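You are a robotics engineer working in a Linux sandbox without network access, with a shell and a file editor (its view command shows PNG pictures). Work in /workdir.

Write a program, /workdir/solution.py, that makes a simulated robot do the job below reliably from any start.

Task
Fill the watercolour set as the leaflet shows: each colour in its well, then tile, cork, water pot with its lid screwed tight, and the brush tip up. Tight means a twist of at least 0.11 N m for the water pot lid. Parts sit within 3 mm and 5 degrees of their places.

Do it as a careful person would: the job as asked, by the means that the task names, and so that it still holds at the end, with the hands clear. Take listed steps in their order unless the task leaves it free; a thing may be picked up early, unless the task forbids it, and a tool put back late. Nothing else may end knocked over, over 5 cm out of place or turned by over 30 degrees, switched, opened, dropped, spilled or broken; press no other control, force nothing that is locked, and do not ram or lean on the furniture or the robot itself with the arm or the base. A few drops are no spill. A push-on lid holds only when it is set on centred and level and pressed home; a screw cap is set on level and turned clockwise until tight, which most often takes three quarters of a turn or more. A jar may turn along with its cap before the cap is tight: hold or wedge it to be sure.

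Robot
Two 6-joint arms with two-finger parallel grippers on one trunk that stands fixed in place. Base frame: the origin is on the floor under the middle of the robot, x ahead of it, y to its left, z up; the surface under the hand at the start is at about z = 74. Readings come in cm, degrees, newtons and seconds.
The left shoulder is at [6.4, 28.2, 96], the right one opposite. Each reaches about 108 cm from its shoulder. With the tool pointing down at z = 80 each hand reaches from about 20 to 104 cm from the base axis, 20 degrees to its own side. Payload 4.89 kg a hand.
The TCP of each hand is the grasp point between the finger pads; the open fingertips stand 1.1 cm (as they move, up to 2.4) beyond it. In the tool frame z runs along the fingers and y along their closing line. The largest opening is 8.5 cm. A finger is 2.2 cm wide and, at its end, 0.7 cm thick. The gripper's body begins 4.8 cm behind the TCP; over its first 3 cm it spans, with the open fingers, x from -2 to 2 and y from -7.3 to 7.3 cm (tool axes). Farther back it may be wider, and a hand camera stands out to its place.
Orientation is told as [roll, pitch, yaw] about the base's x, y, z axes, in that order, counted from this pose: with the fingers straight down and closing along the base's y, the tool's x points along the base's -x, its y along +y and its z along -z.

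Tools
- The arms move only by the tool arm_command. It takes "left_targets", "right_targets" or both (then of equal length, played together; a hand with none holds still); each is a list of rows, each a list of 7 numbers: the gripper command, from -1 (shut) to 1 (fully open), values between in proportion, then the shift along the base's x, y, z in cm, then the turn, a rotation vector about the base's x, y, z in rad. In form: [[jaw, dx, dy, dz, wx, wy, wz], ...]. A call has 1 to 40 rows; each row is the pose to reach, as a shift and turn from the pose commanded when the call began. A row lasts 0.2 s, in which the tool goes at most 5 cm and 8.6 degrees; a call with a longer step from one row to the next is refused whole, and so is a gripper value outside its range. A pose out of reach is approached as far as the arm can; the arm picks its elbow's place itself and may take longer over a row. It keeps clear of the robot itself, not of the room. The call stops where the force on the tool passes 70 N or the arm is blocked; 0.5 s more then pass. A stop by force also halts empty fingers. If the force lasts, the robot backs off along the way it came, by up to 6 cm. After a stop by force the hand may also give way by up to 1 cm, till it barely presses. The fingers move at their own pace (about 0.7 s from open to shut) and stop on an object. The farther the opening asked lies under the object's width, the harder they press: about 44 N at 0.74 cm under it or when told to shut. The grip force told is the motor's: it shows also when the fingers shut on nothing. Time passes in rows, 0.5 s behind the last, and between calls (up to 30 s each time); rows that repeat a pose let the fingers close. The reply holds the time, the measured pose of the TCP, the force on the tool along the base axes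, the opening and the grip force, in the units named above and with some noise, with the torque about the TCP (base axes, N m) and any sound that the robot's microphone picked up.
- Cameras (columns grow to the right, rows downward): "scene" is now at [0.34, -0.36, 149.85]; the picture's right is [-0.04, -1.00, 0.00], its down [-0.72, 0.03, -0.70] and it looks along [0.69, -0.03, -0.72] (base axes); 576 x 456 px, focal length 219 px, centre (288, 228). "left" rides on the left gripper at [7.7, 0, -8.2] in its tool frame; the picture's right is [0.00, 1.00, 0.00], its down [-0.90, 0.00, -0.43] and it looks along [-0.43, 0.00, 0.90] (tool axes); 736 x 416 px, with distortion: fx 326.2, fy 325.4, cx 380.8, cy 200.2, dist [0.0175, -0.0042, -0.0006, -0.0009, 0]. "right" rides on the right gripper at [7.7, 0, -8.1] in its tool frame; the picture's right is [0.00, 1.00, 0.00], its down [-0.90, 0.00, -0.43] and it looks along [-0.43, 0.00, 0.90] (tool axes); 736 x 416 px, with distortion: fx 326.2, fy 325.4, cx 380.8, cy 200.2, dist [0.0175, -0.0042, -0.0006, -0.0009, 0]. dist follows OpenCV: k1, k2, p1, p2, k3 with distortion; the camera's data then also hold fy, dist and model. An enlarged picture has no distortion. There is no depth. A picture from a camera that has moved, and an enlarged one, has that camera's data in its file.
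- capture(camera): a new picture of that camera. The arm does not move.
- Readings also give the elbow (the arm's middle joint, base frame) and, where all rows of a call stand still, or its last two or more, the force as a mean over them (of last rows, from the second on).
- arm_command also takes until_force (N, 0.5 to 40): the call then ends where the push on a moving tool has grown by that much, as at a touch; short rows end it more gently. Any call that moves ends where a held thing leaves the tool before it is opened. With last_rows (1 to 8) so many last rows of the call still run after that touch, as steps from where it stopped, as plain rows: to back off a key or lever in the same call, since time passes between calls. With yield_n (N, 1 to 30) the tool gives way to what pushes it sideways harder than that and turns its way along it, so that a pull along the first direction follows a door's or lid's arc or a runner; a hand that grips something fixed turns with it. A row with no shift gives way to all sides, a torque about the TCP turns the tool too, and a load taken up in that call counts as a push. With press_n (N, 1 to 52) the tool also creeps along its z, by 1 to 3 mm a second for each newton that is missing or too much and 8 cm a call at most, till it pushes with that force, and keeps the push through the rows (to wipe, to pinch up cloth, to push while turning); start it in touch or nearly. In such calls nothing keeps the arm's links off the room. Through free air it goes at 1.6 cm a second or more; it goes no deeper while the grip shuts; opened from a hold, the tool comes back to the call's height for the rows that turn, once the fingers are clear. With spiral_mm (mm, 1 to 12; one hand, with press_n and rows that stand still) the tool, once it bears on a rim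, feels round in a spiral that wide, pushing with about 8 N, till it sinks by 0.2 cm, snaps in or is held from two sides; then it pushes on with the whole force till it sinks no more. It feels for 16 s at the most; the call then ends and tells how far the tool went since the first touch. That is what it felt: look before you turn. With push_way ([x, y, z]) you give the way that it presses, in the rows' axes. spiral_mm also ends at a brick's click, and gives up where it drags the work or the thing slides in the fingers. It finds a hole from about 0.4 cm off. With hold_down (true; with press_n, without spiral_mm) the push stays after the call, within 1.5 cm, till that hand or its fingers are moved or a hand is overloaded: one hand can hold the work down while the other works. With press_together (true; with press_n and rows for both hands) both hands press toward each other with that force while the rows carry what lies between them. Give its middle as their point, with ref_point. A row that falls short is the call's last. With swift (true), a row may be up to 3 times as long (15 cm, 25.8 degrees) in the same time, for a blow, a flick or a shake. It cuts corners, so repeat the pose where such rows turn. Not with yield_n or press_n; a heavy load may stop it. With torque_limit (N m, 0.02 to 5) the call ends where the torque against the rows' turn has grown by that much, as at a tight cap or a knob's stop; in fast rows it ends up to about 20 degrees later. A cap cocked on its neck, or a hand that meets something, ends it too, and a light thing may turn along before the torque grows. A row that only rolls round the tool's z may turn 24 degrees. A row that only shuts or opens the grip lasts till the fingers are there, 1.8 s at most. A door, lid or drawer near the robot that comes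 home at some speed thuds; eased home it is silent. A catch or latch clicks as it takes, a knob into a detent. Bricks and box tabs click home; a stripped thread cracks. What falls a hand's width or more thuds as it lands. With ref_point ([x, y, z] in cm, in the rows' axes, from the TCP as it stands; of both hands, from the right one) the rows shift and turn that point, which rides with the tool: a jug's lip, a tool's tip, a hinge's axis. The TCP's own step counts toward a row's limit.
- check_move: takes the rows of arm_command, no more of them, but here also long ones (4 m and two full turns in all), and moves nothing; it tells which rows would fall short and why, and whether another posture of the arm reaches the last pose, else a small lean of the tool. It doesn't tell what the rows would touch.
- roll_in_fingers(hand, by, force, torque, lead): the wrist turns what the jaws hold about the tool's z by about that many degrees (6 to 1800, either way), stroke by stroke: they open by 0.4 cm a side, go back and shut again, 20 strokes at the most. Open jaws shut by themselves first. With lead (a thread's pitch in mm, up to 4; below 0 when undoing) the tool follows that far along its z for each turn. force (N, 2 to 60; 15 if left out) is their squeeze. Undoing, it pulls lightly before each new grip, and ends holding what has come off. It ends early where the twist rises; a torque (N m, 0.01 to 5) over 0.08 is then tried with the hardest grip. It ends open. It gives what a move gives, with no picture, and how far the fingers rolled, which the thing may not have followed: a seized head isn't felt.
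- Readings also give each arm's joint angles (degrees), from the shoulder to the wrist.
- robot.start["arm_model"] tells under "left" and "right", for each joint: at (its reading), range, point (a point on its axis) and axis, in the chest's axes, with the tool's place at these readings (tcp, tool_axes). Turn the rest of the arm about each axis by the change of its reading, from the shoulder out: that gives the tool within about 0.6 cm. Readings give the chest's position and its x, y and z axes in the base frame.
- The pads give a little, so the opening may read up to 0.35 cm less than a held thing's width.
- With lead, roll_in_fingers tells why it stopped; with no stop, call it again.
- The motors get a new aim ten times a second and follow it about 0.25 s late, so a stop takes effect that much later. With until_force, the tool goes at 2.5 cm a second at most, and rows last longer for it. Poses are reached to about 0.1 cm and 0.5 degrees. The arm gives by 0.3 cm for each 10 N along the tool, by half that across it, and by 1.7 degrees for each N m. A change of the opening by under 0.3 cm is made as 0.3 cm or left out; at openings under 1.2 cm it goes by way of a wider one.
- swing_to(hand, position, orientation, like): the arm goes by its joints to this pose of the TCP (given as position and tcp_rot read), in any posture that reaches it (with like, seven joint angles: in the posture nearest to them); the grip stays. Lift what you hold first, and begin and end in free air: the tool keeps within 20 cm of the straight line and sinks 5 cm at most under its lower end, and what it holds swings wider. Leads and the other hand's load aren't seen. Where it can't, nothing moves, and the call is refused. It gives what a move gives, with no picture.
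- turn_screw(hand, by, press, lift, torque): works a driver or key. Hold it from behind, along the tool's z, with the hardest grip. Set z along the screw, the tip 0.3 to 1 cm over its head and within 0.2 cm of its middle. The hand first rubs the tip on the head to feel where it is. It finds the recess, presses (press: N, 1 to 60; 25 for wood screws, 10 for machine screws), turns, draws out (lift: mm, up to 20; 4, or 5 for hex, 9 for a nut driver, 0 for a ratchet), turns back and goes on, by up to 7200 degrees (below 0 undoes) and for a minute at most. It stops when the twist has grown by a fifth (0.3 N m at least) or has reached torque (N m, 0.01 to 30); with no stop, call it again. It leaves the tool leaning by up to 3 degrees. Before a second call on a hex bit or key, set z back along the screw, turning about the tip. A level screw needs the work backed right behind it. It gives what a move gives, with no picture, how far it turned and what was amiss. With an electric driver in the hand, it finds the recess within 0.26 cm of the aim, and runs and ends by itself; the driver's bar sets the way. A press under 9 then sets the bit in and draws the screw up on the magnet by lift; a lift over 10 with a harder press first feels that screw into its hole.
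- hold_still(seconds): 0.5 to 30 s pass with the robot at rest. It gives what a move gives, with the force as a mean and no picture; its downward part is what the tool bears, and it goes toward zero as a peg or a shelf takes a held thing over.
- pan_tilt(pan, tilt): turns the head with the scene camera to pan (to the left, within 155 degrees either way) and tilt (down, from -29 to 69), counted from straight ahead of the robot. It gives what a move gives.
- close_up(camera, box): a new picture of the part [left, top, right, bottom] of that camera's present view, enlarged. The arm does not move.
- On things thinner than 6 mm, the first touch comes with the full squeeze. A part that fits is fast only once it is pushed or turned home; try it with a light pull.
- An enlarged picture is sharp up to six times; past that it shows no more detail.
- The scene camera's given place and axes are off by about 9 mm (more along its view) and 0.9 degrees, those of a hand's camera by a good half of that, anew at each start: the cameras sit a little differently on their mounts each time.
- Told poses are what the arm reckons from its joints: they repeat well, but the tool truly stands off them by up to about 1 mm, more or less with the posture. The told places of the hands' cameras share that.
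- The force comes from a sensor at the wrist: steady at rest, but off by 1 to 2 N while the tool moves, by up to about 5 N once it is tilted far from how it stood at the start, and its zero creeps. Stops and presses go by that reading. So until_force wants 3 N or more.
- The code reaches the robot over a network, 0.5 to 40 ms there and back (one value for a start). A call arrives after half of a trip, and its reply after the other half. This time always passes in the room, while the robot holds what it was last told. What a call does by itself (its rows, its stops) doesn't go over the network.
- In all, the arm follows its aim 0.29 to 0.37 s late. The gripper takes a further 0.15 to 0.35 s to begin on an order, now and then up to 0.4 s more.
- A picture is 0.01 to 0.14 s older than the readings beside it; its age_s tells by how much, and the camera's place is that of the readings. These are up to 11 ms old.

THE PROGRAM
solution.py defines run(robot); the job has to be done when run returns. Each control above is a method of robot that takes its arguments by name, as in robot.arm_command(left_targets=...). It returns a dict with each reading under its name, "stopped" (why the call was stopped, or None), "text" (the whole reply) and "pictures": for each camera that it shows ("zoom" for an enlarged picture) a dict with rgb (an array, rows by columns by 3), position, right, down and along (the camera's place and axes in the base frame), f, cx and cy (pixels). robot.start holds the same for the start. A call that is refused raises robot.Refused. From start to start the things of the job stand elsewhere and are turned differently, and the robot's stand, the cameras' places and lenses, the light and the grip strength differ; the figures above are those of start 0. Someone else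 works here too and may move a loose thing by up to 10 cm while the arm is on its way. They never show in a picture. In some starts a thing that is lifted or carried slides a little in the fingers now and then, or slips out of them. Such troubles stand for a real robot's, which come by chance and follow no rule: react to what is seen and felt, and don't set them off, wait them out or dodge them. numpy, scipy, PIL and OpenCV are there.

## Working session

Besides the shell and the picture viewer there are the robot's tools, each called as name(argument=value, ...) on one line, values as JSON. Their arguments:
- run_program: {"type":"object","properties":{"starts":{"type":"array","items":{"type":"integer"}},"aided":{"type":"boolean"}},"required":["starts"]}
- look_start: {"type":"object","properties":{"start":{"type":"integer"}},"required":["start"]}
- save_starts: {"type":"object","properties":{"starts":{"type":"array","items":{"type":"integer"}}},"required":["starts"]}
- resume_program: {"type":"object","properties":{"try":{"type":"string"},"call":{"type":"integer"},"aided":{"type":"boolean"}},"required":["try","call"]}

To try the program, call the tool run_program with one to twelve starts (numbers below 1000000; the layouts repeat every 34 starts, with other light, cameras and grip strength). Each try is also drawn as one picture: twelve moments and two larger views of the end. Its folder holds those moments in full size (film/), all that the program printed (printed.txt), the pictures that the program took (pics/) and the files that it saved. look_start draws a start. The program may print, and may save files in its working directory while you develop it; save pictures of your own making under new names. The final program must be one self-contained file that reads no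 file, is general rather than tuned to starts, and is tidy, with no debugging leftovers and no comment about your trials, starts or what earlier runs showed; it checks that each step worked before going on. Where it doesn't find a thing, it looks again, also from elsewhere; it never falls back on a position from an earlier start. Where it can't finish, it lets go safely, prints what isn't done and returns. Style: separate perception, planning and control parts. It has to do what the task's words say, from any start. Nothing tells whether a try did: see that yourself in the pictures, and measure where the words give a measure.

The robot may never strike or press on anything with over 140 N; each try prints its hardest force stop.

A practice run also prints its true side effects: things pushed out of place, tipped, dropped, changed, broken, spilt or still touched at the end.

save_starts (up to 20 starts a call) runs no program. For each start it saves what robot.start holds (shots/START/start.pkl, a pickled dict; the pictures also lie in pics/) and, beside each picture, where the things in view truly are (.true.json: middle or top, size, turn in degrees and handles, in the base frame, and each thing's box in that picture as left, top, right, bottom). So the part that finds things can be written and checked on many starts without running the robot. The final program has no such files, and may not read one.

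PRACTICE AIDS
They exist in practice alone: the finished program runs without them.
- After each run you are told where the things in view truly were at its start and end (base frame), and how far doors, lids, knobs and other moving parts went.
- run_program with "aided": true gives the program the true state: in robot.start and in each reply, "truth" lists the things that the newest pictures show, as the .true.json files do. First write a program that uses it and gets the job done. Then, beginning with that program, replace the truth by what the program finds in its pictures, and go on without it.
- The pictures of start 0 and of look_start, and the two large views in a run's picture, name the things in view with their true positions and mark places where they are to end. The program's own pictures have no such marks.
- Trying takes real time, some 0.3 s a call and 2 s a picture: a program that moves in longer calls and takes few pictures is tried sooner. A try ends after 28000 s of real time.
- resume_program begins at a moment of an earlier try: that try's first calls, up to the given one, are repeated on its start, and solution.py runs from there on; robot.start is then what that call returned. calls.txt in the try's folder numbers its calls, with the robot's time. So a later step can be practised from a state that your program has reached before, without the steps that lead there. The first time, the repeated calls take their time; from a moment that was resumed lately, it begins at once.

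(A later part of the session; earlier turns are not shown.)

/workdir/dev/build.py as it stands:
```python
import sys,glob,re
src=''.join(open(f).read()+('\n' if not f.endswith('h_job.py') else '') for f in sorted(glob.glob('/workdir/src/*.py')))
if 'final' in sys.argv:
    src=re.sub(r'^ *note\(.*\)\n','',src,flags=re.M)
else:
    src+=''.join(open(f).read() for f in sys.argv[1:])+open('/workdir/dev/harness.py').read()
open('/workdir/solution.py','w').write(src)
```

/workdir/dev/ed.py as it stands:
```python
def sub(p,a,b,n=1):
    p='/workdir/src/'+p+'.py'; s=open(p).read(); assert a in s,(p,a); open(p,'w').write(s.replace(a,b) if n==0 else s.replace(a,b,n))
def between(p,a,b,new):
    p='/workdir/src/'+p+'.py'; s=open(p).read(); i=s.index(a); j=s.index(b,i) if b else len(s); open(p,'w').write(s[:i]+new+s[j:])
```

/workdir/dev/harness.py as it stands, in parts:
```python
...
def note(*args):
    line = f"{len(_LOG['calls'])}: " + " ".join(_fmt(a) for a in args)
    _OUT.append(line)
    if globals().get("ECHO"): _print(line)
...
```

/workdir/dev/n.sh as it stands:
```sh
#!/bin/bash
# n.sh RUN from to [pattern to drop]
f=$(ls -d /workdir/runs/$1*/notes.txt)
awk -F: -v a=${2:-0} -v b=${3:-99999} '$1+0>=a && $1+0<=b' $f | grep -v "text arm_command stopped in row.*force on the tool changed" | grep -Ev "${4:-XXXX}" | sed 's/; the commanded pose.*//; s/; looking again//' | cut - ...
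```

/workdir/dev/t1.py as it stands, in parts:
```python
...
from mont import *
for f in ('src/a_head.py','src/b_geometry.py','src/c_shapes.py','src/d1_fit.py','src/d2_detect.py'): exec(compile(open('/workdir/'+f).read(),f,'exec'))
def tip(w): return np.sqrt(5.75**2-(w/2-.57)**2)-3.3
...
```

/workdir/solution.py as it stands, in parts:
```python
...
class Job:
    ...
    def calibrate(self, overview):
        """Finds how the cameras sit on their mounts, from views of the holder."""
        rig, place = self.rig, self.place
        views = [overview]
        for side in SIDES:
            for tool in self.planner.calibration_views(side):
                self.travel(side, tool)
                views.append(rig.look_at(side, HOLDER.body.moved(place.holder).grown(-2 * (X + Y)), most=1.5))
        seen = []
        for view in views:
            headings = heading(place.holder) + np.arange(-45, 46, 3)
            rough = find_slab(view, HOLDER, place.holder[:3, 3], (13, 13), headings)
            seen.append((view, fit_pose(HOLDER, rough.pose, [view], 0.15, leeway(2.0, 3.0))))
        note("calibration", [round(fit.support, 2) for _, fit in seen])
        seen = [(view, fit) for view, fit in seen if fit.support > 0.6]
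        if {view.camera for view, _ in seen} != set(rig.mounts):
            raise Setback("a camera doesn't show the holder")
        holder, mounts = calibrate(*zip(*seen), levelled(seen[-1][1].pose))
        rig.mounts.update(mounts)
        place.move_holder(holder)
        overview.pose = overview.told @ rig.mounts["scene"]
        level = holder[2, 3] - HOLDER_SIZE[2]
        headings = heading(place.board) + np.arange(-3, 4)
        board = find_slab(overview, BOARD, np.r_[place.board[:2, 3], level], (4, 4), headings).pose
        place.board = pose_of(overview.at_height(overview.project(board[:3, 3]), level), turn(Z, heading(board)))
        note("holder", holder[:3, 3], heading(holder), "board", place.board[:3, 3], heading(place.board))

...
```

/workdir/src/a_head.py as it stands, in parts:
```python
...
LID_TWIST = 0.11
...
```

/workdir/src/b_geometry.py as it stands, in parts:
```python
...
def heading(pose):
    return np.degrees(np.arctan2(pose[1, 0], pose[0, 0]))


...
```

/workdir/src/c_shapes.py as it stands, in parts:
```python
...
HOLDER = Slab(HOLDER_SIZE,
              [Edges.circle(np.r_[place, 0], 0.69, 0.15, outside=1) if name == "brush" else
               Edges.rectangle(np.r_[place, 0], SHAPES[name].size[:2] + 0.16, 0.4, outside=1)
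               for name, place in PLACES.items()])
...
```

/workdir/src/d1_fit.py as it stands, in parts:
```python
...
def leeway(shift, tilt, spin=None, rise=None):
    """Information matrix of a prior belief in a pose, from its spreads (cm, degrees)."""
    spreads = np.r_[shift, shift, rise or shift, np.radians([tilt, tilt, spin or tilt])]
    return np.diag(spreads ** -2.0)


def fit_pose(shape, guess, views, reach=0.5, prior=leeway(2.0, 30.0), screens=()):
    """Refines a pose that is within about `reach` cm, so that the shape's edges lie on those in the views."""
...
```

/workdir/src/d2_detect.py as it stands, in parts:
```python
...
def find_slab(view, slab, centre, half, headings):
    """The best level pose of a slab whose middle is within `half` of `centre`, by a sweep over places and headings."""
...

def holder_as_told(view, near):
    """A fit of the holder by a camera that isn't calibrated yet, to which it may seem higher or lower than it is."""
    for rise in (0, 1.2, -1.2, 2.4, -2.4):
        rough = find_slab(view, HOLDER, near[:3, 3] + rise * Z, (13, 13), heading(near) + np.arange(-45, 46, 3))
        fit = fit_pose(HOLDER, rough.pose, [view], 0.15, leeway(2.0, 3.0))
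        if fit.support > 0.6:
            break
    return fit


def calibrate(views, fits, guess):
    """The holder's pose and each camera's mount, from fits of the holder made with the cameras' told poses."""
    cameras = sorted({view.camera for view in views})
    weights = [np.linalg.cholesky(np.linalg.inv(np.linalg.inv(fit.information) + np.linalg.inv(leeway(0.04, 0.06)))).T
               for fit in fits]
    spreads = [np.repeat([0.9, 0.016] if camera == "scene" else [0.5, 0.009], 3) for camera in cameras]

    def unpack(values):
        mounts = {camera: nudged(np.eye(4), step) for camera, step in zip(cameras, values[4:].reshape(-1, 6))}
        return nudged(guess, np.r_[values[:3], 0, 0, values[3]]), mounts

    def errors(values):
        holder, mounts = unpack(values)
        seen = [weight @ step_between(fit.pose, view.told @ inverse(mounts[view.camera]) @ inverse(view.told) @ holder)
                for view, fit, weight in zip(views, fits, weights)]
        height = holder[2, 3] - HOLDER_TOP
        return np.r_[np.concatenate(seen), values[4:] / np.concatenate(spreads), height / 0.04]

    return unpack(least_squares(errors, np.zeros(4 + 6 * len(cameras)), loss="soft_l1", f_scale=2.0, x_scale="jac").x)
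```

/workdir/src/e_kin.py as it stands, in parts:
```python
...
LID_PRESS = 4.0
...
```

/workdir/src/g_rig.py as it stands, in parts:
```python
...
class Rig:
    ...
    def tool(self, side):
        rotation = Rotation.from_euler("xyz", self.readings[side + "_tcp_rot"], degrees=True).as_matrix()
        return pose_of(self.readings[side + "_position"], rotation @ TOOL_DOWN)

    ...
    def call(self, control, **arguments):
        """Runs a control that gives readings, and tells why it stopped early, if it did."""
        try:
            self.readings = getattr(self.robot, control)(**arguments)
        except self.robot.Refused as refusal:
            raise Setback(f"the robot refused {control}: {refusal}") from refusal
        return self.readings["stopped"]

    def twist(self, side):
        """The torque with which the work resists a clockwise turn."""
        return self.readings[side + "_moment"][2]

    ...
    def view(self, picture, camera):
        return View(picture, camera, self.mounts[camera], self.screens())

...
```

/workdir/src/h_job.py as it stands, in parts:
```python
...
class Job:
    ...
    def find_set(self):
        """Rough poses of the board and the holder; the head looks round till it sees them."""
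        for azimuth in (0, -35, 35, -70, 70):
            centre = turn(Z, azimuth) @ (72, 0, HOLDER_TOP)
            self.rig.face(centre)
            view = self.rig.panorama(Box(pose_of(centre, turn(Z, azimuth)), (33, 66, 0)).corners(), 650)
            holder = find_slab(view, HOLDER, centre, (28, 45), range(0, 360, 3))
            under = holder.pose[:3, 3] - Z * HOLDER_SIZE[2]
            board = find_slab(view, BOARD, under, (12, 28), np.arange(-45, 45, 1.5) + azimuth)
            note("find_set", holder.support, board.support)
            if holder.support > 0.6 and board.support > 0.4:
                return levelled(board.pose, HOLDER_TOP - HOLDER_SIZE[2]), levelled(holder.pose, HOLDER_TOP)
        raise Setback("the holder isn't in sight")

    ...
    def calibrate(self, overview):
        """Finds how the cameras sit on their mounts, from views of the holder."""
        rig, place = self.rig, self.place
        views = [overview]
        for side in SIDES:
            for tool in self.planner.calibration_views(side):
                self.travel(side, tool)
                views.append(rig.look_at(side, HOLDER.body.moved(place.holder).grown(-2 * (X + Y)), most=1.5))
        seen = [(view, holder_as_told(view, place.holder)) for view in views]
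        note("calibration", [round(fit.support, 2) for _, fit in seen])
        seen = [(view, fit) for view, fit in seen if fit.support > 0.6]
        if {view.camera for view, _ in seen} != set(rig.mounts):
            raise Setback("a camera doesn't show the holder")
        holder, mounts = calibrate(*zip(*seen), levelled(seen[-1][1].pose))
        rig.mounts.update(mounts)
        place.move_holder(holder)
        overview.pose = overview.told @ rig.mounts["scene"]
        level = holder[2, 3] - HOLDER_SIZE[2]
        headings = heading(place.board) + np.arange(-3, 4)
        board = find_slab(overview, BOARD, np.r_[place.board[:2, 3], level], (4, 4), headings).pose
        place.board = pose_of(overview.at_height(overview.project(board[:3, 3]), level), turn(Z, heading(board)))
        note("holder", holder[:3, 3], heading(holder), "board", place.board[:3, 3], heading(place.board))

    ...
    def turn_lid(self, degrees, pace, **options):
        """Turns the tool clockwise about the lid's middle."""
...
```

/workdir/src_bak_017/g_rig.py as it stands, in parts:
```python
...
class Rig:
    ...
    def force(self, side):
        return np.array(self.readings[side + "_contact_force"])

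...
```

```bash
cd /workdir && python3 - <<'EOF'
exec(open('/workdir/dev/ed.py').read())
between('d2_detect','def holder_as_told(','def calibrate(views','''def holder_as_told(view, centre, half, headings):
    """A fit of the holder by a camera that isn't calibrated yet, to which it may seem higher or lower than it is."""
    for share in (0, 0.04, -0.04, 0.08, -0.08):
        rough = find_slab(view, HOLDER, centre + share * (view.eye - centre) * Z, half, headings)
        fit = fit_pose(HOLDER, rough.pose, [view], 0.15, leeway(2.0, 3.0))
        if fit.support > 0.6:
            break
    return fit


''')
sub('h_job','''        seen = [(view, holder_as_told(view, place.holder)) for view in views]
''','''        headings = heading(place.holder) + np.arange(-45, 46, 3)
        seen = [(view, holder_as_told(view, place.holder[:3, 3], (13, 13), headings)) for view in views]
''')
sub('h_job','holder = find_slab(view, HOLDER, centre, (28, 45), range(0, 360, 3))','holder = holder_as_told(view, centre, (28, 45), range(0, 360, 3))')
EOF
grep -n "def holder_as_told" -A 14 src/d2_detect.py | tail -6
for r in 018_start107 018_start108 011_start54 018_start112; do python3 dev/replay.py runs/$r 38 2>&1 | grep "find_set\|calib\|holder\|Error" | cut -c1-150; done; python3 dev/sus.py 018 | grep -v "8 beige" | cut -c1-170 | head -60
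```

```text
293-
294-def calibrate(views, fits, guess):
295-    """The holder's pose and each camera's mount, from fits of the holder made with the cameras' told poses."""
296-    cameras = sorted({view.camera for view in views})
297-    weights = [np.linalg.cholesky(np.linalg.inv(np.linalg.inv(fit.information) + np.linalg.inv(leeway(0.04, 0.06)))).T
298-               for fit in fits]
6: find_set 0.94 0.86
6: find_set 0.93 0.84
6: find_set 0.88 0.85
6: find_set 0.92 0.70
== 018_start104
68: spiral {} [0.80 0.10 8.30] [0.4 -0.6 7.2mm -0.1 -0.5 0.2d]
69: spiral {'spiral_mm': 3.0} [1.10 -8.70 8.40] [-1.4 1.7 2.7mm -0.4 2.5 0.2d]
145: in hand [0.68] [2.9 -0.0 -2.2mm 0.1 4.3 -0.1d]
285: holder [0.80] [-2.1 -2.0 -0.2mm 0.0 -0.0 0.1d]
289: spiral {} [-2.30 -1.10 7.80] [0.3 0.1 -0.4mm -0.0 -0.4 -0.1d]
320: spiral {} [0.60 -0.20 7.90] [0.4 0.0 10.7mm 0.1 -0.3 0.2d]
321: spiral {'spiral_mm': 3.0} [0.00 0.20 1.40] [3.4 -0.6 5.0mm 0.1 0.4 0.2d]
342: held twist 0.20
356: holder [0.67] [0.1 -0.2 -0.0mm -0.0 -0.1 -0.2d]
371: PRINT The set is filled.
== 018_start105
249: holder [0.90] [2.2 -0.2 0.4mm 0.1 0.0 -0.0d]
251: spiral {} [-3.50 -0.10 7.40] [0.0 -0.3 1.3mm 0.1 -0.1 -0.0d]
281: holder [0.85] [-2.3 -0.0 -0.5mm 0.1 -0.0 -0.0d]
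327: held twist 0.36
341: holder [0.69] [0.4 -0.8 0.2mm -0.0 -0.1 -0.0d]
353: PRINT The set is filled.
== 018_start106
255: PRINT tile: the hand didn't arrive (stopped in row 4 (left hand): the held thing left the tool
279: spiral {} [-3.20 2.50 7.20] [-0.6 -0.1 2.3mm -0.2 -0.2 0.1d]
309: in hand [0.84] [0.4 0.3 2.3mm 0.2 -0.3 -0.2d]
326: in hand [0.81] [-0.8 0.1 4.6mm -0.3 0.9 0.0d]
353: held twist 0.21
379: PRINT The set is filled.
== 018_start107
63: in hand [0.64] [0.2 -0.1 0.1mm 0.0 -0.1 -0.0d]
74: last look [0.99 0.99 0.00] 0.00 [-0.0 -0.0 -0.0mm 0.0 -0.0 0.0d]
74: PRINT yellow: the part isn't where it was measured; looking again
83: gone pan(58.01,-38.18,74.68 h172 t1)
111: spiral {} [-1.10 2.90 8.60] [0.7 0.7 1.8mm -0.1 0.2 0.1d]
172: PRINT green: the hand didn't arrive (stopped in row 12 (right hand): the held thing left the tool
192: PRINT green: the hand didn't arrive (stopped in row 11 (right hand): the held thing left the tool
262: PRINT beige: the hand didn't arrive (stopped in row 7 (right hand): the held thing left the tool
283: in hand [0.76] [1.1 -1.3 3.7mm 0.1 -1.7 -0.1d]
346: in hand [0.54] [9.9 -0.4 5.7mm -0.1 9.2 0.1d]
391: spiral {} [0.10 2.50 7.80] [0.4 0.9 5.2mm -0.1 -0.5 -0.1d]
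420: held twist 0.19
446: PRINT The set is filled.
== 018_start108
38: PRINT a camera doesn't show the holder; starting again
76: PRINT a camera doesn't show the holder; starting again
114: PRINT a camera doesn't show the holder; starting again
114: PRINT Giving up: the set can't be made out
116: PRINT Not done: red, orange, yellow, blue, purple, pink, brown, green, teal, black, grey, beige, tile, cork, pot, lid, brush
== 018_start112
60: inspect pan(84.61,24.66,75.16 h-54 t15) [0.96 0.44] pan(84.44,24.67,75.27 h125 t14)
115: spiral {} [-3.00 -1.40 7.50] [0.1 0.1 3.0mm 0.2 -0.2 0.1d]
145: in hand [0.58] [0.2 0.3 0.0mm 0.1 0.0 -0.2d]
170: last look [0.86 0.97 0.01] 0.03 [-0.6 0.3 -0.0mm -0.0 -0.0 -0.2d]
170: PRINT green: the part isn't where it was measured; looking again
179: gone pan(52.04,-34.00,74.74 h61 t0)
329: spiral {} [-1.60 -0.50 7.30] [-0.2 0.7 4.6mm -0.2 -0.1 -0.2d]
357: held twist 0.32
373: spiral {} [-0.90 2.20 6.30] [-0.5 0.0 0.6mm 0.0 0.1 0.2d]
384: PRINT The set is filled.
```

```bash
cd /workdir && W=150 dev/n.sh 018_start105 305 330 'zzzz' | cut -c1-150;  W=150 dev/n.sh 018_start112 348 360 'zzzz' | cut -c1-150; W=150 dev/n.sh 018_start104 64 73 'zzzz' | cut -c1-150
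```

```text
306: stroke <69.0,-23.5,82.2 h-25 z[0.0, -0.01, -1.0]> [-0.20 -1.00 0.00] 0.00
307: stroke <69.0,-23.5,82.1 h-140 z[-0.01, 0.0, -1.0]> [1.00 -0.20 3.30] 0.02
308: stroke <69.0,-23.5,82.0 h105 z[0.01, 0.0, -1.0]> [-0.20 -0.60 3.30] 0.00
309:   text arm_command stopped in row 10 (right hand): the torque grew by the amount asked
310: twist 0.11 [-3.40 -0.40 13.80] <69.0,-23.5,82.0 h77 z[0.01, -0.0, -1.0]>
311: twist 0.11 [-2.70 -0.40 11.40] <69.0,-23.5,82.0 h76 z[0.01, -0.0, -1.0]>
312: twist 0.11 [-3.10 0.00 11.10] <69.0,-23.5,82.0 h75 z[0.01, -0.0, -1.0]>
313: twist 0.14 [-3.70 -0.70 13.00] <69.0,-23.5,82.0 h74 z[0.01, -0.0, -1.0]>
314: twist 0.14 [-3.40 -0.10 13.30] <69.0,-23.5,82.0 h73 z[0.01, -0.0, -1.0]>
315: twist 0.15 [-3.00 -0.80 13.50] <69.0,-23.5,81.9 h72 z[0.01, -0.0, -1.0]>
316: twist 0.14 [-2.40 -0.70 11.30] <69.0,-23.5,82.0 h71 z[0.01, -0.0, -1.0]>
317: twist 0.16 [-2.70 -0.40 11.60] <69.0,-23.5,82.0 h70 z[0.01, -0.0, -1.0]>
318: twist 0.18 [-2.50 -0.30 11.70] <69.0,-23.5,81.9 h69 z[0.01, -0.0, -1.0]>
319: twist 0.19 [-2.70 -0.40 11.50] <69.0,-23.5,81.9 h68 z[0.01, -0.0, -1.0]>
320: twist 0.19 [-2.50 -0.10 11.50] <69.0,-23.5,81.9 h67 z[0.01, -0.0, -1.0]>
321: twist 0.19 [-2.60 -0.20 11.40] <69.0,-23.5,81.9 h66 z[0.01, -0.0, -1.0]>
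322: twist 0.18 [-2.70 -0.30 12.10] <69.0,-23.5,81.9 h65 z[0.01, -0.0, -1.0]>
323: twist 0.18 [-2.50 -0.30 12.20] <69.0,-23.5,81.9 h64 z[0.01, -0.0, -1.0]>
324: twist 0.17 [-2.80 -0.10 11.40] <69.0,-23.5,81.9 h63 z[0.01, -0.0, -1.0]>
325: twist 0.18 [-2.60 -0.10 11.60] <69.0,-23.5,81.9 h62 z[0.01, -0.0, -1.0]>
326: twist 0.35 [-2.60 -0.40 11.50] <69.0,-23.5,81.9 h61 z[0.01, -0.0, -1.0]>
327: held twist 0.36
330: holder [0.77] [0.3 0.8 -0.1mm 0.0 -0.0 -0.1d]
330: seated lid 0.89 0.95 [-0.5 -0.3 -0.0mm 0.0 -0.1 0.0d] [-0.5 -0.4 -0.2mm 1.1 -0.6 -0.0d]
348: twist 0.17 [-3.00 -1.60 12.00] <74.1,-23.4,81.8 h69 z[0.01, 0.0, -1.0]>
349: twist 0.17 [-2.60 -1.50 12.00] <74.1,-23.4,81.8 h68 z[0.01, 0.0, -1.0]>
350: twist 0.17 [-2.30 -1.20 10.00] <74.1,-23.5,81.8 h67 z[0.01, -0.0, -1.0]>
351: twist 0.18 [-2.60 -1.70 11.70] <74.1,-23.5,81.8 h66 z[0.01, 0.0, -1.0]>
352: twist 0.18 [-3.10 -1.30 12.00] <74.1,-23.5,81.8 h65 z[0.01, 0.0, -1.0]>
353: twist 0.20 [-2.60 -1.30 11.80] <74.1,-23.5,81.8 h64 z[0.01, 0.0, -1.0]>
354: twist 0.19 [-2.40 -1.20 12.40] <74.1,-23.5,81.8 h63 z[0.01, -0.0, -1.0]>
355: twist 0.20 [-2.70 -1.40 11.80] <74.1,-23.5,81.8 h62 z[0.01, -0.0, -1.0]>
356: twist 0.33 [-2.10 -1.30 11.60] <74.1,-23.5,81.8 h61 z[0.01, -0.0, -1.0]>
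357: held twist 0.32
360: holder [0.84] [0.9 -0.2 -0.2mm -0.1 -0.1 0.0d]
360: seated lid 0.95 0.97 [-0.8 -0.3 -0.1mm 0.1 -0.1 0.0d] [-0.6 -0.0 0.1mm 0.9 -0.7 -0.1d]
66: in hand [0.86] [-0.2 0.8 0.1mm -0.0 0.0 -0.3d]
66: holder [0.87] [1.4 1.8 0.5mm 0.0 -0.0 -0.1d]
67: down [0.40 -0.40 1.40] [0.4 -0.5 7.5mm -0.2 -0.1 0.2d]
68: spiral {} [0.80 0.10 8.30] [0.4 -0.6 7.2mm -0.1 -0.5 0.2d]
69:   text arm_command the left tool went since the first touch: [-0.17, 0.2, -0.46]
69: spiral {'spiral_mm': 3.0} [1.10 -8.70 8.40] [-1.4 1.7 2.7mm -0.4 2.5 0.2d]
72: holder [0.88] [-0.8 0.3 -0.2mm 0.0 0.0 0.7d]
72: seated orange 0.98 0.98 [-0.1 0.4 0.0mm -0.0 0.1 -0.4d] [-0.7 0.4 0.5mm -0.2 1.2 -0.5d]
```

```bash
cd /workdir && python3 - <<'EOF'
exec(open('/workdir/dev/ed.py').read())
between('h_job','''        side = self.load.side
        for _ in range(18):''','''        self.rig.call("hold_still"''','''        side, twists = self.load.side, [0.0] * 3
        for _ in range(18):
            self.turn_lid(1.0, 1.0, press_n=3 * LID_PRESS)
            twists.append(self.rig.twist(side) - zero)
            note("twist", twists[-1], self.rig.force(side), self.rig.tool(side))
            if twists[-1] > 1.9 * LID_TWIST or np.mean(twists[-3:]) > 1.6 * LID_TWIST:
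                break
''')
EOF
W=130 dev/n.sh 018_start104 38 100 'inspect|colours|gripped|seen|dropped|text' | cut -c1-130; grep -c "spiral_mm" runs/01[78]*/notes.txt; grep -h "spiral_mm" runs/01[78]*/notes.txt | cut -c1-120
```

```text
38: calibration [0.93 0.87 0.91 0.98 0.91 0.86 0.94 0.93 0.94 0.95 0.95]
38: holder [74.59 -16.99 77.06] 0.10 board [78.07 -16.97 74.86] 0.06
43: transfer red right 1.53 4.40 2.60 <92.7,-52.1,77.7 h163 z[0.0, 0.01, -1.0]> None [0.00 0.00 0.00]
45: last look [0.99 1.00 0.97] 0.98 [-0.0 0.2 0.0mm -0.1 -0.3 0.1d]
50: in hand [0.81] [0.5 -0.6 0.0mm 0.0 0.1 -0.1d]
50: holder [0.92] [-0.5 -0.7 -0.1mm 0.0 -0.0 0.0d]
51: down [0.70 0.50 0.70] [0.2 0.2 2.1mm 0.2 0.1 0.2d]
54: holder [0.90] [-0.1 0.0 -0.0mm 0.1 -0.0 0.0d]
54: seated red 0.89 0.91 [0.5 0.4 0.0mm -0.0 0.0 -0.2d] [0.1 0.6 0.7mm 0.9 0.8 -0.2d]
59: transfer orange left 5.07 4.40 2.60 <85.7,7.6,77.9 h158 z[0.13, -0.05, -0.99]> None [0.00 0.00 0.00]
61: last look [0.96 0.96 0.57] 0.98 [0.3 0.3 0.0mm 0.1 0.3 0.0d]
66: in hand [0.86] [-0.2 0.8 0.1mm -0.0 0.0 -0.3d]
66: holder [0.87] [1.4 1.8 0.5mm 0.0 -0.0 -0.1d]
67: down [0.40 -0.40 1.40] [0.4 -0.5 7.5mm -0.2 -0.1 0.2d]
68: spiral {} [0.80 0.10 8.30] [0.4 -0.6 7.2mm -0.1 -0.5 0.2d]
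69: spiral {'spiral_mm': 3.0} [1.10 -8.70 8.40] [-1.4 1.7 2.7mm -0.4 2.5 0.2d]
72: holder [0.88] [-0.8 0.3 -0.2mm 0.0 0.0 0.7d]
72: seated orange 0.98 0.98 [-0.1 0.4 0.0mm -0.0 0.1 -0.4d] [-0.7 0.4 0.5mm -0.2 1.2 -0.5d]
77: transfer yellow right 5.17 5.80 4.00 <60.4,-30.7,76.9 h173 z[0.48, -0.06, -0.87]> None [0.00 0.00 0.00]
79: last look [0.96 0.99 0.95] 1.00 [-0.1 0.2 0.2mm -0.1 0.3 -0.1d]
84: in hand [0.82] [0.4 -0.6 0.2mm 0.1 -0.0 -0.3d]
84: holder [0.88] [-0.7 -1.9 -0.2mm -0.0 -0.0 0.2d]
85: down [1.00 0.00 0.70] [1.0 -0.5 2.6mm -0.3 -0.0 -0.2d]
88: holder [0.87] [-0.1 -0.0 -0.1mm 0.0 -0.0 -0.0d]
88: seated yellow 0.85 0.85 [-0.5 0.5 0.1mm -0.1 -0.0 -0.2d] [-0.5 -0.3 0.8mm -1.6 0.2 -0.1d]
92: transfer blue right 3.08 4.40 2.60 <60.6,14.0,77.4 h172 z[0.28, -0.01, -0.96]> None [0.00 0.00 0.00]
94: last look [1.00 1.00 0.95] 0.96 [-0.0 -0.1 0.0mm -0.1 -0.0 0.0d]
99: in hand [0.88] [0.6 -0.6 0.1mm 0.0 -0.1 -0.4d]
99: holder [0.81] [-0.5 0.1 -0.2mm 0.1 0.0 0.0d]
100: down [0.60 0.30 0.50] [-0.3 -0.3 2.5mm 0.1 -0.2 -0.1d]
runs/017_start41/notes.txt:0
runs/017_start43/notes.txt:0
runs/017_start47/notes.txt:0
runs/018_start104/notes.txt:2
runs/018_start105/notes.txt:0
runs/018_start106/notes.txt:0
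runs/018_start107/notes.txt:0
runs/018_start108/notes.txt:0
runs/018_start112/notes.txt:0
69: spiral {'spiral_mm': 3.0} [1.10 -8.70 8.40] [-1.4 1.7 2.7mm -0.4 2.5 0.2d]
321: spiral {'spiral_mm': 3.0} [0.00 0.20 1.40] [3.4 -0.6 5.0mm 0.1 0.4 0.2d]
```

```bash
cd /workdir && python3 dev/build.py && python3 -c "import ast;ast.parse(open('solution.py').read())"
```

```text
(no output)
```

run_program(starts=[108,113,116,117,118,119])

```text
start 108: the program ran to its end; ended at 700 s after 396 calls; force stops 0; side effects: none; picture: runs/019_start108/film.png
truly, at the start (base frame, cm): pan holder middle [69.6, -17.0, 76.0], turned -90.0 degrees; yellow paint pan middle [51.6, -49.8, 74.8], turned -76.0 degrees; orange paint pan middle [74.1, 9.1, 75.7], turned -97.0 degrees; red paint pan middle [78.0, -47.3, 75.7], turned 30.0 degrees; pink paint pan middle [52.0, -12.6, 74.8], turned -130.0 degrees; purple paint pan middle [56.1, -43.5, 75.3], turned -93.0 degrees; blue paint pan middle [50.0, 9.6, 74.8], turned -68.0 degrees; teal paint pan middle [75.0, 4.1, 75.7], turned 106.0 degrees; green paint pan middle [62.6, -39.9, 75.7], turned -40.0 degrees; brown paint pan middle [78.0, 21.9, 75.7], turned -77.0 degrees; beige paint pan middle [72.8, -46.7, 75.7], turned 179.0 degrees; grey paint pan middle [82.9, -6.2, 75.7], turned 124.0 degrees; black paint pan middle [68.1, 12.0, 75.7], turned 125.0 degrees; mixing tile middle [84.7, 13.4, 75.7], turned -15.0 degrees; cork dabbing block middle [84.2, 1.4, 76.0], turned 6.0 degrees; square water pot middle [81.1, -54.4, 76.9], turned -105.0 degrees
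truly, at the end (base frame, cm): pan holder middle [69.7, -17.0, 76.0], turned -90.0 degrees; yellow paint pan middle [76.1, -6.0, 77.2], turned -90.0 degrees; orange paint pan middle [76.1, -10.3, 77.2], turned -90.0 degrees; red paint pan middle [76.0, -14.7, 77.2], turned 90.0 degrees; pink paint pan middle [76.1, -19.2, 77.2], turned -89.0 degrees; purple paint pan middle [76.1, -23.6, 77.2], turned -90.0 degrees; blue paint pan middle [76.1, -27.9, 77.2], turned -89.0 degrees; teal paint pan middle [70.4, -6.0, 77.2], turned 90.0 degrees; green paint pan middle [70.5, -10.4, 77.2], turned -90.0 degrees; brown paint pan middle [70.5, -14.8, 77.2], turned -90.0 degrees; beige paint pan middle [70.5, -19.2, 77.2], turned -90.0 degrees; grey paint pan middle [70.5, -23.6, 77.2], turned 90.0 degrees; black paint pan middle [70.6, -28.0, 77.2], turned 90.0 degrees; mixing tile middle [64.1, -8.8, 77.2], turned -90.0 degrees; cork dabbing block middle [64.1, -17.2, 77.5], turned 90.0 degrees; square water pot middle [64.1, -23.6, 78.4], turned -91.0 degrees
red: the hand didn't arrive (stopped in row 16 (right hand): the held thing left the tool; the commanded pose is now the measured one); looking again
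brush: the hand didn't arrive (stopped in row 5 (right hand): the held thing left the tool; the commanded pose is now the measured one); looking again
The set is filled.
real 482 cpu 57

start 113: the program ran to its end; ended at 623 s after 339 calls; force stops 0; side effects: none; picture: runs/019_start113/film.png
truly, at the start (base frame, cm): pan holder middle [59.6, -12.0, 76.0], turned -90.0 degrees; yellow paint pan middle [46.2, -45.4, 75.3], turned -59.0 degrees; orange paint pan middle [80.2, 16.8, 75.3], turned 42.0 degrees; red paint pan middle [54.8, -54.7, 74.8], turned -6.0 degrees; pink paint pan middle [41.7, 0.5, 74.8], turned -109.0 degrees; purple paint pan middle [53.2, -36.3, 75.7], turned 80.0 degrees; blue paint pan middle [54.7, 26.2, 75.7], turned 43.0 degrees; teal paint pan middle [60.6, 8.0, 75.7], turned -94.0 degrees; green paint pan middle [40.1, -24.6, 74.8], turned -165.0 degrees; brown paint pan middle [68.2, 15.4, 75.7], turned 137.0 degrees; beige paint pan middle [77.8, -50.0, 75.7], turned 98.0 degrees; grey paint pan middle [60.6, -32.0, 75.7], turned -91.0 degrees; black paint pan middle [46.3, 22.9, 75.2], turned 3.0 degrees; mixing tile middle [71.3, 29.3, 75.5], turned 96.0 degrees; cork dabbing block middle [68.4, 7.2, 76.0], turned -158.0 degrees; square water pot middle [75.3, -42.9, 76.9], turned 110.0 degrees
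truly, at the end (base frame, cm): pan holder middle [59.6, -11.9, 76.0], turned -90.0 degrees; yellow paint pan middle [66.1, -1.0, 77.2], turned -91.0 degrees; orange paint pan middle [66.0, -5.4, 77.2], turned 90.0 degrees; red paint pan middle [66.0, -9.7, 77.2], turned 90.0 degrees; pink paint pan middle [66.0, -14.1, 77.2], turned -90.0 degrees; purple paint pan middle [66.0, -18.6, 77.2], turned 90.0 degrees; blue paint pan middle [66.1, -22.9, 77.2], turned -90.0 degrees; teal paint pan middle [60.5, -1.0, 77.2], turned -90.0 degrees; green paint pan middle [60.5, -5.4, 77.2], turned -90.0 degrees; brown paint pan middle [60.4, -9.7, 77.2], turned 90.0 degrees; beige paint pan middle [60.4, -14.2, 77.2], turned 90.0 degrees; grey paint pan middle [60.4, -18.5, 77.2], turned -90.0 degrees; black paint pan middle [60.4, -23.0, 77.2], turned -90.0 degrees; mixing tile middle [54.1, -3.8, 77.2], turned 90.0 degrees; cork dabbing block middle [54.0, -12.2, 77.5], turned -90.0 degrees; square water pot middle [54.0, -18.5, 78.4], turned 89.0 degrees
The set is filled.
real 408 cpu 37

start 116: the program ran to its end; ended at 665 s after 380 calls; force stops 0; side effects: none; picture: runs/019_start116/film.png
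truly, at the start (base frame, cm): pan holder middle [69.6, -17.0, 76.0], turned -90.0 degrees; yellow paint pan middle [50.5, -44.4, 74.8], turned 63.0 degrees; orange paint pan middle [80.1, 24.0, 75.4], turned -45.0 degrees; red paint pan middle [69.3, -42.0, 75.7], turned 31.0 degrees; pink paint pan middle [53.2, -17.3, 74.8], turned -101.0 degrees; purple paint pan middle [45.9, -28.6, 74.8], turned -68.0 degrees; blue paint pan middle [57.8, 22.4, 75.7], turned 125.0 degrees; teal paint pan middle [73.6, 5.2, 75.7], turned 160.0 degrees; green paint pan middle [57.9, -43.7, 75.7], turned 0.0 degrees; brown paint pan middle [70.0, 18.4, 75.7], turned 101.0 degrees; beige paint pan middle [66.3, -59.8, 74.8], turned 11.0 degrees; grey paint pan middle [74.6, -35.4, 75.7], turned -160.0 degrees; black paint pan middle [65.8, 9.9, 75.7], turned 159.0 degrees; mixing tile middle [90.1, 10.7, 75.4], turned 104.0 degrees; cork dabbing block middle [81.6, 5.7, 76.0], turned -35.0 degrees; square water pot middle [73.8, -58.6, 76.7], turned 47.0 degrees
truly, at the end (base frame, cm): pan holder middle [69.6, -17.0, 76.0], turned -90.0 degrees; yellow paint pan middle [76.0, -6.0, 77.2], turned 90.0 degrees; orange paint pan middle [76.1, -10.4, 77.2], turned -90.0 degrees; red paint pan middle [76.0, -14.8, 77.2], turned 90.0 degrees; pink paint pan middle [76.1, -19.1, 77.2], turned -90.0 degrees; purple paint pan middle [76.1, -23.6, 77.2], turned -90.0 degrees; blue paint pan middle [76.1, -27.9, 77.2], turned 90.0 degrees; teal paint pan middle [70.4, -6.0, 77.2], turned 90.0 degrees; green paint pan middle [70.4, -10.4, 77.2], turned 90.0 degrees; brown paint pan middle [70.4, -14.8, 77.2], turned 90.0 degrees; beige paint pan middle [70.4, -19.2, 77.2], turned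 90.0 degrees; grey paint pan middle [70.4, -23.6, 77.2], turned -90.0 degrees; black paint pan middle [70.4, -28.0, 77.2], turned 90.0 degrees; mixing tile middle [64.1, -8.7, 77.2], turned 90.0 degrees; cork dabbing block middle [64.1, -17.2, 77.5], turned -90.0 degrees; square water pot middle [64.0, -23.6, 78.4], turned 89.0 degrees
red: the part isn't where it was measured; looking again
The set is filled.
real 444 cpu 43

start 117: the program ran to its end; ended at 665 s after 385 calls; force stops 0; side effects: none; picture: runs/019_start117/film.png
truly, at the start (base frame, cm): pan holder middle [59.6, -12.0, 76.0], turned -90.0 degrees; yellow paint pan middle [47.9, -38.0, 75.7], turned 115.0 degrees; orange paint pan middle [61.2, 27.4, 75.7], turned -4.0 degrees; red paint pan middle [59.6, -45.7, 75.7], turned -102.0 degrees; pink paint pan middle [41.2, 10.0, 74.8], turned 79.0 degrees; purple paint pan middle [53.8, -40.0, 75.7], turned 157.0 degrees; blue paint pan middle [47.1, 24.3, 75.5], turned 56.0 degrees; teal paint pan middle [73.7, -0.6, 75.7], turned -85.0 degrees; green paint pan middle [53.0, -49.5, 75.7], turned -47.0 degrees; brown paint pan middle [60.1, 19.6, 75.7], turned 60.0 degrees; beige paint pan middle [63.0, -33.9, 75.7], turned -64.0 degrees; grey paint pan middle [74.1, -27.3, 75.7], turned -23.0 degrees; black paint pan middle [49.0, 17.6, 75.7], turned 145.0 degrees; mixing tile middle [73.8, 21.3, 75.7], turned -24.0 degrees; cork dabbing block middle [60.8, 9.9, 76.0], turned 117.0 degrees; square water pot middle [70.7, -51.3, 76.9], turned 84.0 degrees
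truly, at the end (base frame, cm): pan holder middle [59.7, -11.9, 76.0], turned -90.0 degrees; yellow paint pan middle [66.1, -0.9, 77.2], turned 90.0 degrees; orange paint pan middle [66.0, -5.3, 77.2], turned -90.0 degrees; red paint pan middle [66.1, -9.7, 77.2], turned -90.0 degrees; pink paint pan middle [66.0, -14.1, 77.2], turned 90.0 degrees; purple paint pan middle [66.1, -18.5, 77.2], turned 90.0 degrees; blue paint pan middle [66.1, -22.9, 77.2], turned 90.0 degrees; teal paint pan middle [60.5, -0.9, 77.2], turned -90.0 degrees; green paint pan middle [60.5, -5.3, 77.2], turned -90.0 degrees; brown paint pan middle [60.5, -9.7, 77.2], turned 90.0 degrees; beige paint pan middle [60.5, -14.1, 77.2], turned -90.0 degrees; grey paint pan middle [60.4, -18.5, 77.2], turned -90.0 degrees; black paint pan middle [60.5, -22.9, 77.2], turned 90.0 degrees; mixing tile middle [54.1, -3.7, 77.2], turned -90.0 degrees; cork dabbing block middle [54.1, -12.1, 77.5], turned 90.0 degrees; square water pot middle [54.1, -18.5, 78.4], turned 89.0 degrees
pink: the hand didn't arrive (stopped in row 12 (right hand): the held thing left the tool; the commanded pose is now the measured one); looking again
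lid: there is no free path; looking again
The set is filled.
real 456 cpu 44

start 118: the program ran to its end; ended at 626 s after 358 calls; force stops 0; side effects: none; picture: runs/019_start118/film.png
truly, at the start (base frame, cm): pan holder middle [59.6, -12.0, 76.0], turned -90.0 degrees; yellow paint pan middle [50.4, -37.1, 75.7], turned -66.0 degrees; orange paint pan middle [77.0, 26.5, 75.7], turned -95.0 degrees; red paint pan middle [75.4, -44.0, 75.7], turned -154.0 degrees; pink paint pan middle [43.4, -2.8, 74.8], turned -32.0 degrees; purple paint pan middle [51.4, -45.3, 75.7], turned 53.0 degrees; blue paint pan middle [47.9, 13.1, 75.7], turned 135.0 degrees; teal paint pan middle [75.3, 8.3, 75.7], turned -166.0 degrees; green paint pan middle [43.8, -26.6, 74.8], turned 169.0 degrees; brown paint pan middle [66.0, 21.6, 75.7], turned 1.0 degrees; beige paint pan middle [62.0, -42.6, 75.7], turned -3.0 degrees; grey paint pan middle [73.7, -27.0, 75.7], turned 24.0 degrees; black paint pan middle [46.5, 21.8, 75.3], turned -86.0 degrees; mixing tile middle [76.7, 18.8, 75.7], turned -41.0 degrees; cork dabbing block middle [73.8, 0.5, 76.0], turned 109.0 degrees; square water pot middle [78.2, -37.6, 76.9], turned -6.0 degrees
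truly, at the end (base frame, cm): pan holder middle [59.7, -12.0, 76.0], turned -90.0 degrees; yellow paint pan middle [66.1, -1.0, 77.2], turned -90.0 degrees; orange paint pan middle [66.1, -5.4, 77.2], turned -90.0 degrees; red paint pan middle [66.1, -9.8, 77.2], turned -90.0 degrees; pink paint pan middle [66.1, -14.1, 77.2], turned -90.0 degrees; purple paint pan middle [66.1, -18.6, 77.2], turned 90.0 degrees; blue paint pan middle [66.1, -23.0, 77.2], turned 90.0 degrees; teal paint pan middle [60.5, -1.0, 77.2], turned -90.0 degrees; green paint pan middle [60.5, -5.4, 77.2], turned -90.0 degrees; brown paint pan middle [60.5, -9.8, 77.2], turned -90.0 degrees; beige paint pan middle [60.5, -14.2, 77.2], turned 90.0 degrees; grey paint pan middle [60.5, -18.5, 77.2], turned 90.0 degrees; black paint pan middle [60.5, -23.0, 77.2], turned -90.0 degrees; mixing tile middle [54.1, -3.8, 77.2], turned -90.0 degrees; cork dabbing block middle [54.1, -12.2, 77.5], turned 90.0 degrees; square water pot middle [54.1, -18.6, 78.4], turned -1.0 degrees
green: the part isn't where it was measured; looking again
The set is filled.
real 416 cpu 40

start 119: the program ran to its end; ended at 683 s after 390 calls; force stops 0; side effects: none; picture: runs/019_start119/film.png
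truly, at the start (base frame, cm): pan holder middle [59.6, -12.0, 76.0], turned -90.0 degrees; yellow paint pan middle [53.5, -32.8, 75.7], turned 46.0 degrees; orange paint pan middle [66.2, 22.1, 75.7], turned 5.0 degrees; red paint pan middle [80.0, -37.0, 75.3], turned 123.0 degrees; pink paint pan middle [51.9, 10.1, 75.7], turned -6.0 degrees; purple paint pan middle [42.5, -37.9, 74.8], turned 88.0 degrees; blue paint pan middle [58.7, 12.4, 75.7], turned -104.0 degrees; teal paint pan middle [75.0, -0.3, 75.7], turned 151.0 degrees; green paint pan middle [37.4, -24.6, 74.8], turned -66.0 degrees; brown paint pan middle [78.4, 16.0, 75.7], turned -60.0 degrees; beige paint pan middle [59.0, -54.5, 74.8], turned -107.0 degrees; grey paint pan middle [73.0, -22.7, 75.7], turned 136.0 degrees; black paint pan middle [49.0, 23.2, 75.7], turned 89.0 degrees; mixing tile middle [70.8, 29.4, 75.4], turned -174.0 degrees; cork dabbing block middle [69.1, 7.7, 76.0], turned 44.0 degrees; square water pot middle [69.2, -51.1, 76.9], turned 115.0 degrees
truly, at the end (base frame, cm): pan holder middle [59.6, -12.1, 76.0], turned -90.0 degrees; yellow paint pan middle [66.0, -1.1, 77.2], turned 90.0 degrees; orange paint pan middle [66.0, -5.5, 77.2], turned -90.0 degrees; red paint pan middle [66.0, -9.9, 77.2], turned 90.0 degrees; pink paint pan middle [66.1, -14.3, 77.2], turned -90.0 degrees; purple paint pan middle [66.1, -18.7, 77.2], turned 90.0 degrees; blue paint pan middle [66.1, -23.0, 77.2], turned -90.0 degrees; teal paint pan middle [60.4, -1.1, 77.2], turned 90.0 degrees; green paint pan middle [60.4, -5.5, 77.2], turned -90.0 degrees; brown paint pan middle [60.5, -9.8, 77.2], turned -90.0 degrees; beige paint pan middle [60.4, -14.3, 77.2], turned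 -89.0 degrees; grey paint pan middle [60.4, -18.7, 77.2], turned 90.0 degrees; black paint pan middle [60.5, -23.0, 77.2], turned 90.0 degrees; mixing tile middle [54.0, -3.9, 77.2], turned 90.0 degrees; cork dabbing block middle [54.0, -12.3, 77.5], turned 90.0 degrees; square water pot middle [54.0, -18.7, 78.4], turned 89.0 degrees
orange: the hand didn't arrive (stopped in row 8 (right hand): the held thing left the tool; the commanded pose is now the measured one); looking again
green: the hand didn't arrive (stopped in row 5 (left hand): the held thing left the tool; the commanded pose is now the measured one); looking again
The set is filled.
real 456 cpu 44
```

```bash
cd /workdir && python3 dev/sus.py 019 | grep -v "8 beige\|PRINT The set\|the hand didn't" | cut -c1-150 | head -70; grep -n "no free path" -B12 -A25 runs/019_start117/notes.txt | grep -v "twist\|stroke\|colours" | cut -c1-170
```

```text
== 019_start108
251: spiral {} [-1.00 5.90 6.30] [0.2 0.5 2.1mm 0.1 0.1 0.1d]
298: spiral {} [-4.60 0.50 6.70] [-0.5 0.1 4.9mm -0.4 0.1 0.2d]
318: held twist 0.21
348: inspect brush(81.87,-14.89,76.09 h55 t88) [0.80 0.34] brush(81.62,-14.64,76.09 h57 t85)
361: last look [0.90] 0.90 [-1.7 0.4 0.4mm -0.1 -0.2 -0.1d]
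== 019_start113
286: spiral {} [0.10 -3.40 8.30] [0.3 -0.5 3.7mm -0.1 -0.0 -0.2d]
307: held twist 0.20
321: holder [0.62] [0.2 0.0 -0.1mm -0.0 -0.0 -0.1d]
325: holder [0.61] [-0.2 -0.0 0.5mm 0.0 -0.1 0.0d]
== 019_start116
53: last look [1.00 0.99 0.00] 0.00 [0.0 0.0 0.0mm 0.0 -0.0 -0.0d]
53: PRINT red: the part isn't where it was measured; looking again
65: gone pan(74.51,-35.41,75.62 h110 t0)
65: gone pan(69.19,-42.03,75.58 h121 t0)
105: inspect pan(50.41,-44.41,74.74 h-28 t3) [0.45 0.99] pan(50.39,-44.42,74.68 h-27 t0)
152: inspect pan(53.24,-17.28,74.78 h169 t1) [1.00 0.48] pan(53.13,-17.29,74.71 h169 t1)
204: in hand [0.83] [0.7 -0.0 2.7mm -0.0 0.8 0.0d]
229: inspect pan(76.41,-61.15,75.26 h178 t14) [0.04 0.07] pan(76.48,-61.16,75.18 h173 t24)
233: inspect pan(63.40,-23.34,78.58 h80 t31) [0.24 0.09] pan(63.07,-23.40,77.75 h88 t25)
275: holder [0.83] [2.2 0.3 0.5mm 0.1 -0.1 -0.1d]
308: holder [0.86] [-2.1 -0.6 -0.0mm 0.1 -0.1 0.0d]
347: held twist 0.14
350: held twist 0.49
364: holder [0.57] [0.2 -0.1 -0.5mm 0.1 -0.1 -0.1d]
366: spiral {} [5.80 -2.40 7.50] [0.6 0.2 -0.1mm -0.2 0.3 0.1d]
369: holder [0.60] [0.1 0.0 0.5mm 0.0 -0.2 0.1d]
== 019_start117
214: in hand [0.82] [-0.3 0.3 2.4mm -0.0 -0.2 0.0d]
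262: holder [0.81] [-0.8 -2.1 -0.1mm -0.0 0.1 -0.1d]
266: spiral {} [-1.70 2.00 5.70] [0.1 0.5 1.5mm 0.0 -0.0 0.0d]
304: PRINT lid: there is no free path; looking again
332: spiral {} [0.20 1.40 7.00] [0.5 0.3 10.2mm 0.1 -0.1 0.1d]
333: spiral {'spiral_mm': 3.0} [0.60 -0.10 1.20] [-1.7 1.7 4.0mm -0.6 -0.7 0.1d]
353: held twist 0.17
367: holder [0.56] [-0.3 0.5 -0.0mm 0.0 -0.1 -0.1d]
371: holder [0.60] [0.0 -0.1 0.3mm 0.1 -0.1 0.0d]
== 019_start118
155: last look [1.00 0.99 0.02] 0.03 [-0.3 -0.1 -0.0mm -0.0 -0.0 -0.1d]
155: PRINT green: the part isn't where it was measured; looking again
170: gone pan(43.77,-26.60,74.71 h-101 t0)
326: held twist 0.20
340: holder [0.65] [0.0 0.4 -0.3mm -0.0 -0.1 -0.0d]
344: holder [0.67] [0.1 -0.3 1.0mm 0.0 -0.1 -0.0d]
== 019_start119
289: spiral {} [0.00 2.60 0.20] [0.1 0.6 3.6mm -0.2 -0.0 0.1d]
336: spiral {} [-1.10 -0.10 7.80] [0.0 0.5 9.9mm 0.1 0.2 -0.0d]
337: spiral {'spiral_mm': 3.0} [0.40 0.30 1.70] [-2.0 -1.3 3.8mm -0.1 -0.3 -0.0d]
358: held twist 0.17
372: holder [0.56] [0.6 0.2 0.3mm 0.1 -0.0 -0.1d]
376: holder [0.59] [-0.1 -0.0 0.3mm 0.2 -0.0 0.0d]
176-289: transfer pot right 0.59 6.40 4.60 <70.8,-51.2,78.2 h174 z[-0.0, 0.0, -1.0]> None [0.00 0.00 0.00]
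177-291: last look [0.92 0.90 0.85] 0.85 [0.1 -0.0 -0.0mm 0.0 -0.0 0.1d]
178-293: gripped 4.59 4.60 33.60 [0.3 0.5 0.2mm -0.3 -0.2 -0.2d]
179-296: in hand [0.79] [-0.2 0.4 0.1mm -0.1 0.1 0.1d]
180-296: holder [0.87] [-0.1 0.1 0.2mm 0.1 -0.1 0.1d]
181-297:   text arm_command stopped in row 20 (right hand): the force on the tool changed by as much as was asked; the commanded pose now lies on the row's line, as far a
182-297: down [1.00 0.50 0.70] [0.5 -0.1 0.2mm 0.0 0.1 0.3d]
183-300: holder [0.87] [0.2 -0.0 -0.2mm 0.0 -0.1 -0.1d]
184-300: seated pot 0.90 0.88 [0.2 -0.2 0.2mm 0.0 0.1 0.4d] [-0.3 -0.2 0.6mm -0.0 0.5 0.4d]
185-304: inspect lid(79.42,-39.18,75.33 h-20 t18) [0.96 0.95] lid(79.56,-39.12,75.30 h-167 t19)
187-304: transfer lid right 2.73 6.08 4.28 <80.1,-39.1,77.0 h-167 z[-0.32, -0.01, -0.95]> None [0.00 0.00 0.00]
188:304: PRINT lid: there is no free path; looking again
189-319: seen []
190-319: dropped [] explained 14 15
191-323: inspect lid(79.56,-39.12,75.30 h-167 t19) [0.95 0.89] lid(79.55,-39.13,75.31 h145 t18)
193-323: transfer lid right 2.69 6.08 4.28 <80.1,-39.1,77.1 h-168 z[-0.31, 0.0, -0.95]> None [0.00 0.00 0.00]
194-325: last look [0.95 0.84 0.92] 0.95 [0.1 -0.1 -0.2mm 0.1 -0.1 0.1d]
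195-327: gripped 4.25 4.28 33.70 [0.2 0.1 0.3mm 0.1 -0.2 -0.1d]
196-330: in hand [0.82] [0.1 0.3 0.0mm 0.0 -0.1 -0.0d]
197-330: holder [0.91] [-0.0 0.1 0.1mm 0.0 -0.1 -0.0d]
198-330: pot [0.75] [0.2 -0.2 0.0mm 0.0 -0.0 -0.2d]
199-331:   text arm_command stopped in row 14 (right hand): the force on the tool changed by as much as was asked; the commanded pose now lies on the row's line, as far a
200-331: down [0.80 0.30 0.50] [0.1 0.2 10.4mm -0.0 -0.2 0.2d]
201-332: spiral {} [0.20 1.40 7.00] [0.5 0.3 10.2mm 0.1 -0.1 0.1d]
202-333:   text arm_command the right tool went since the first touch: [-0.22, 0.12, -0.61] | stopped in row 15 (right hand): it sank and bears again, or is held from two
203-333: spiral {'spiral_mm': 3.0} [0.60 -0.10 1.20] [-1.7 1.7 4.0mm -0.6 -0.7 0.1d]
210-343:   text arm_command stopped in row 11 (right hand): the torque grew by the amount asked; the commanded pose is now the measured one
```

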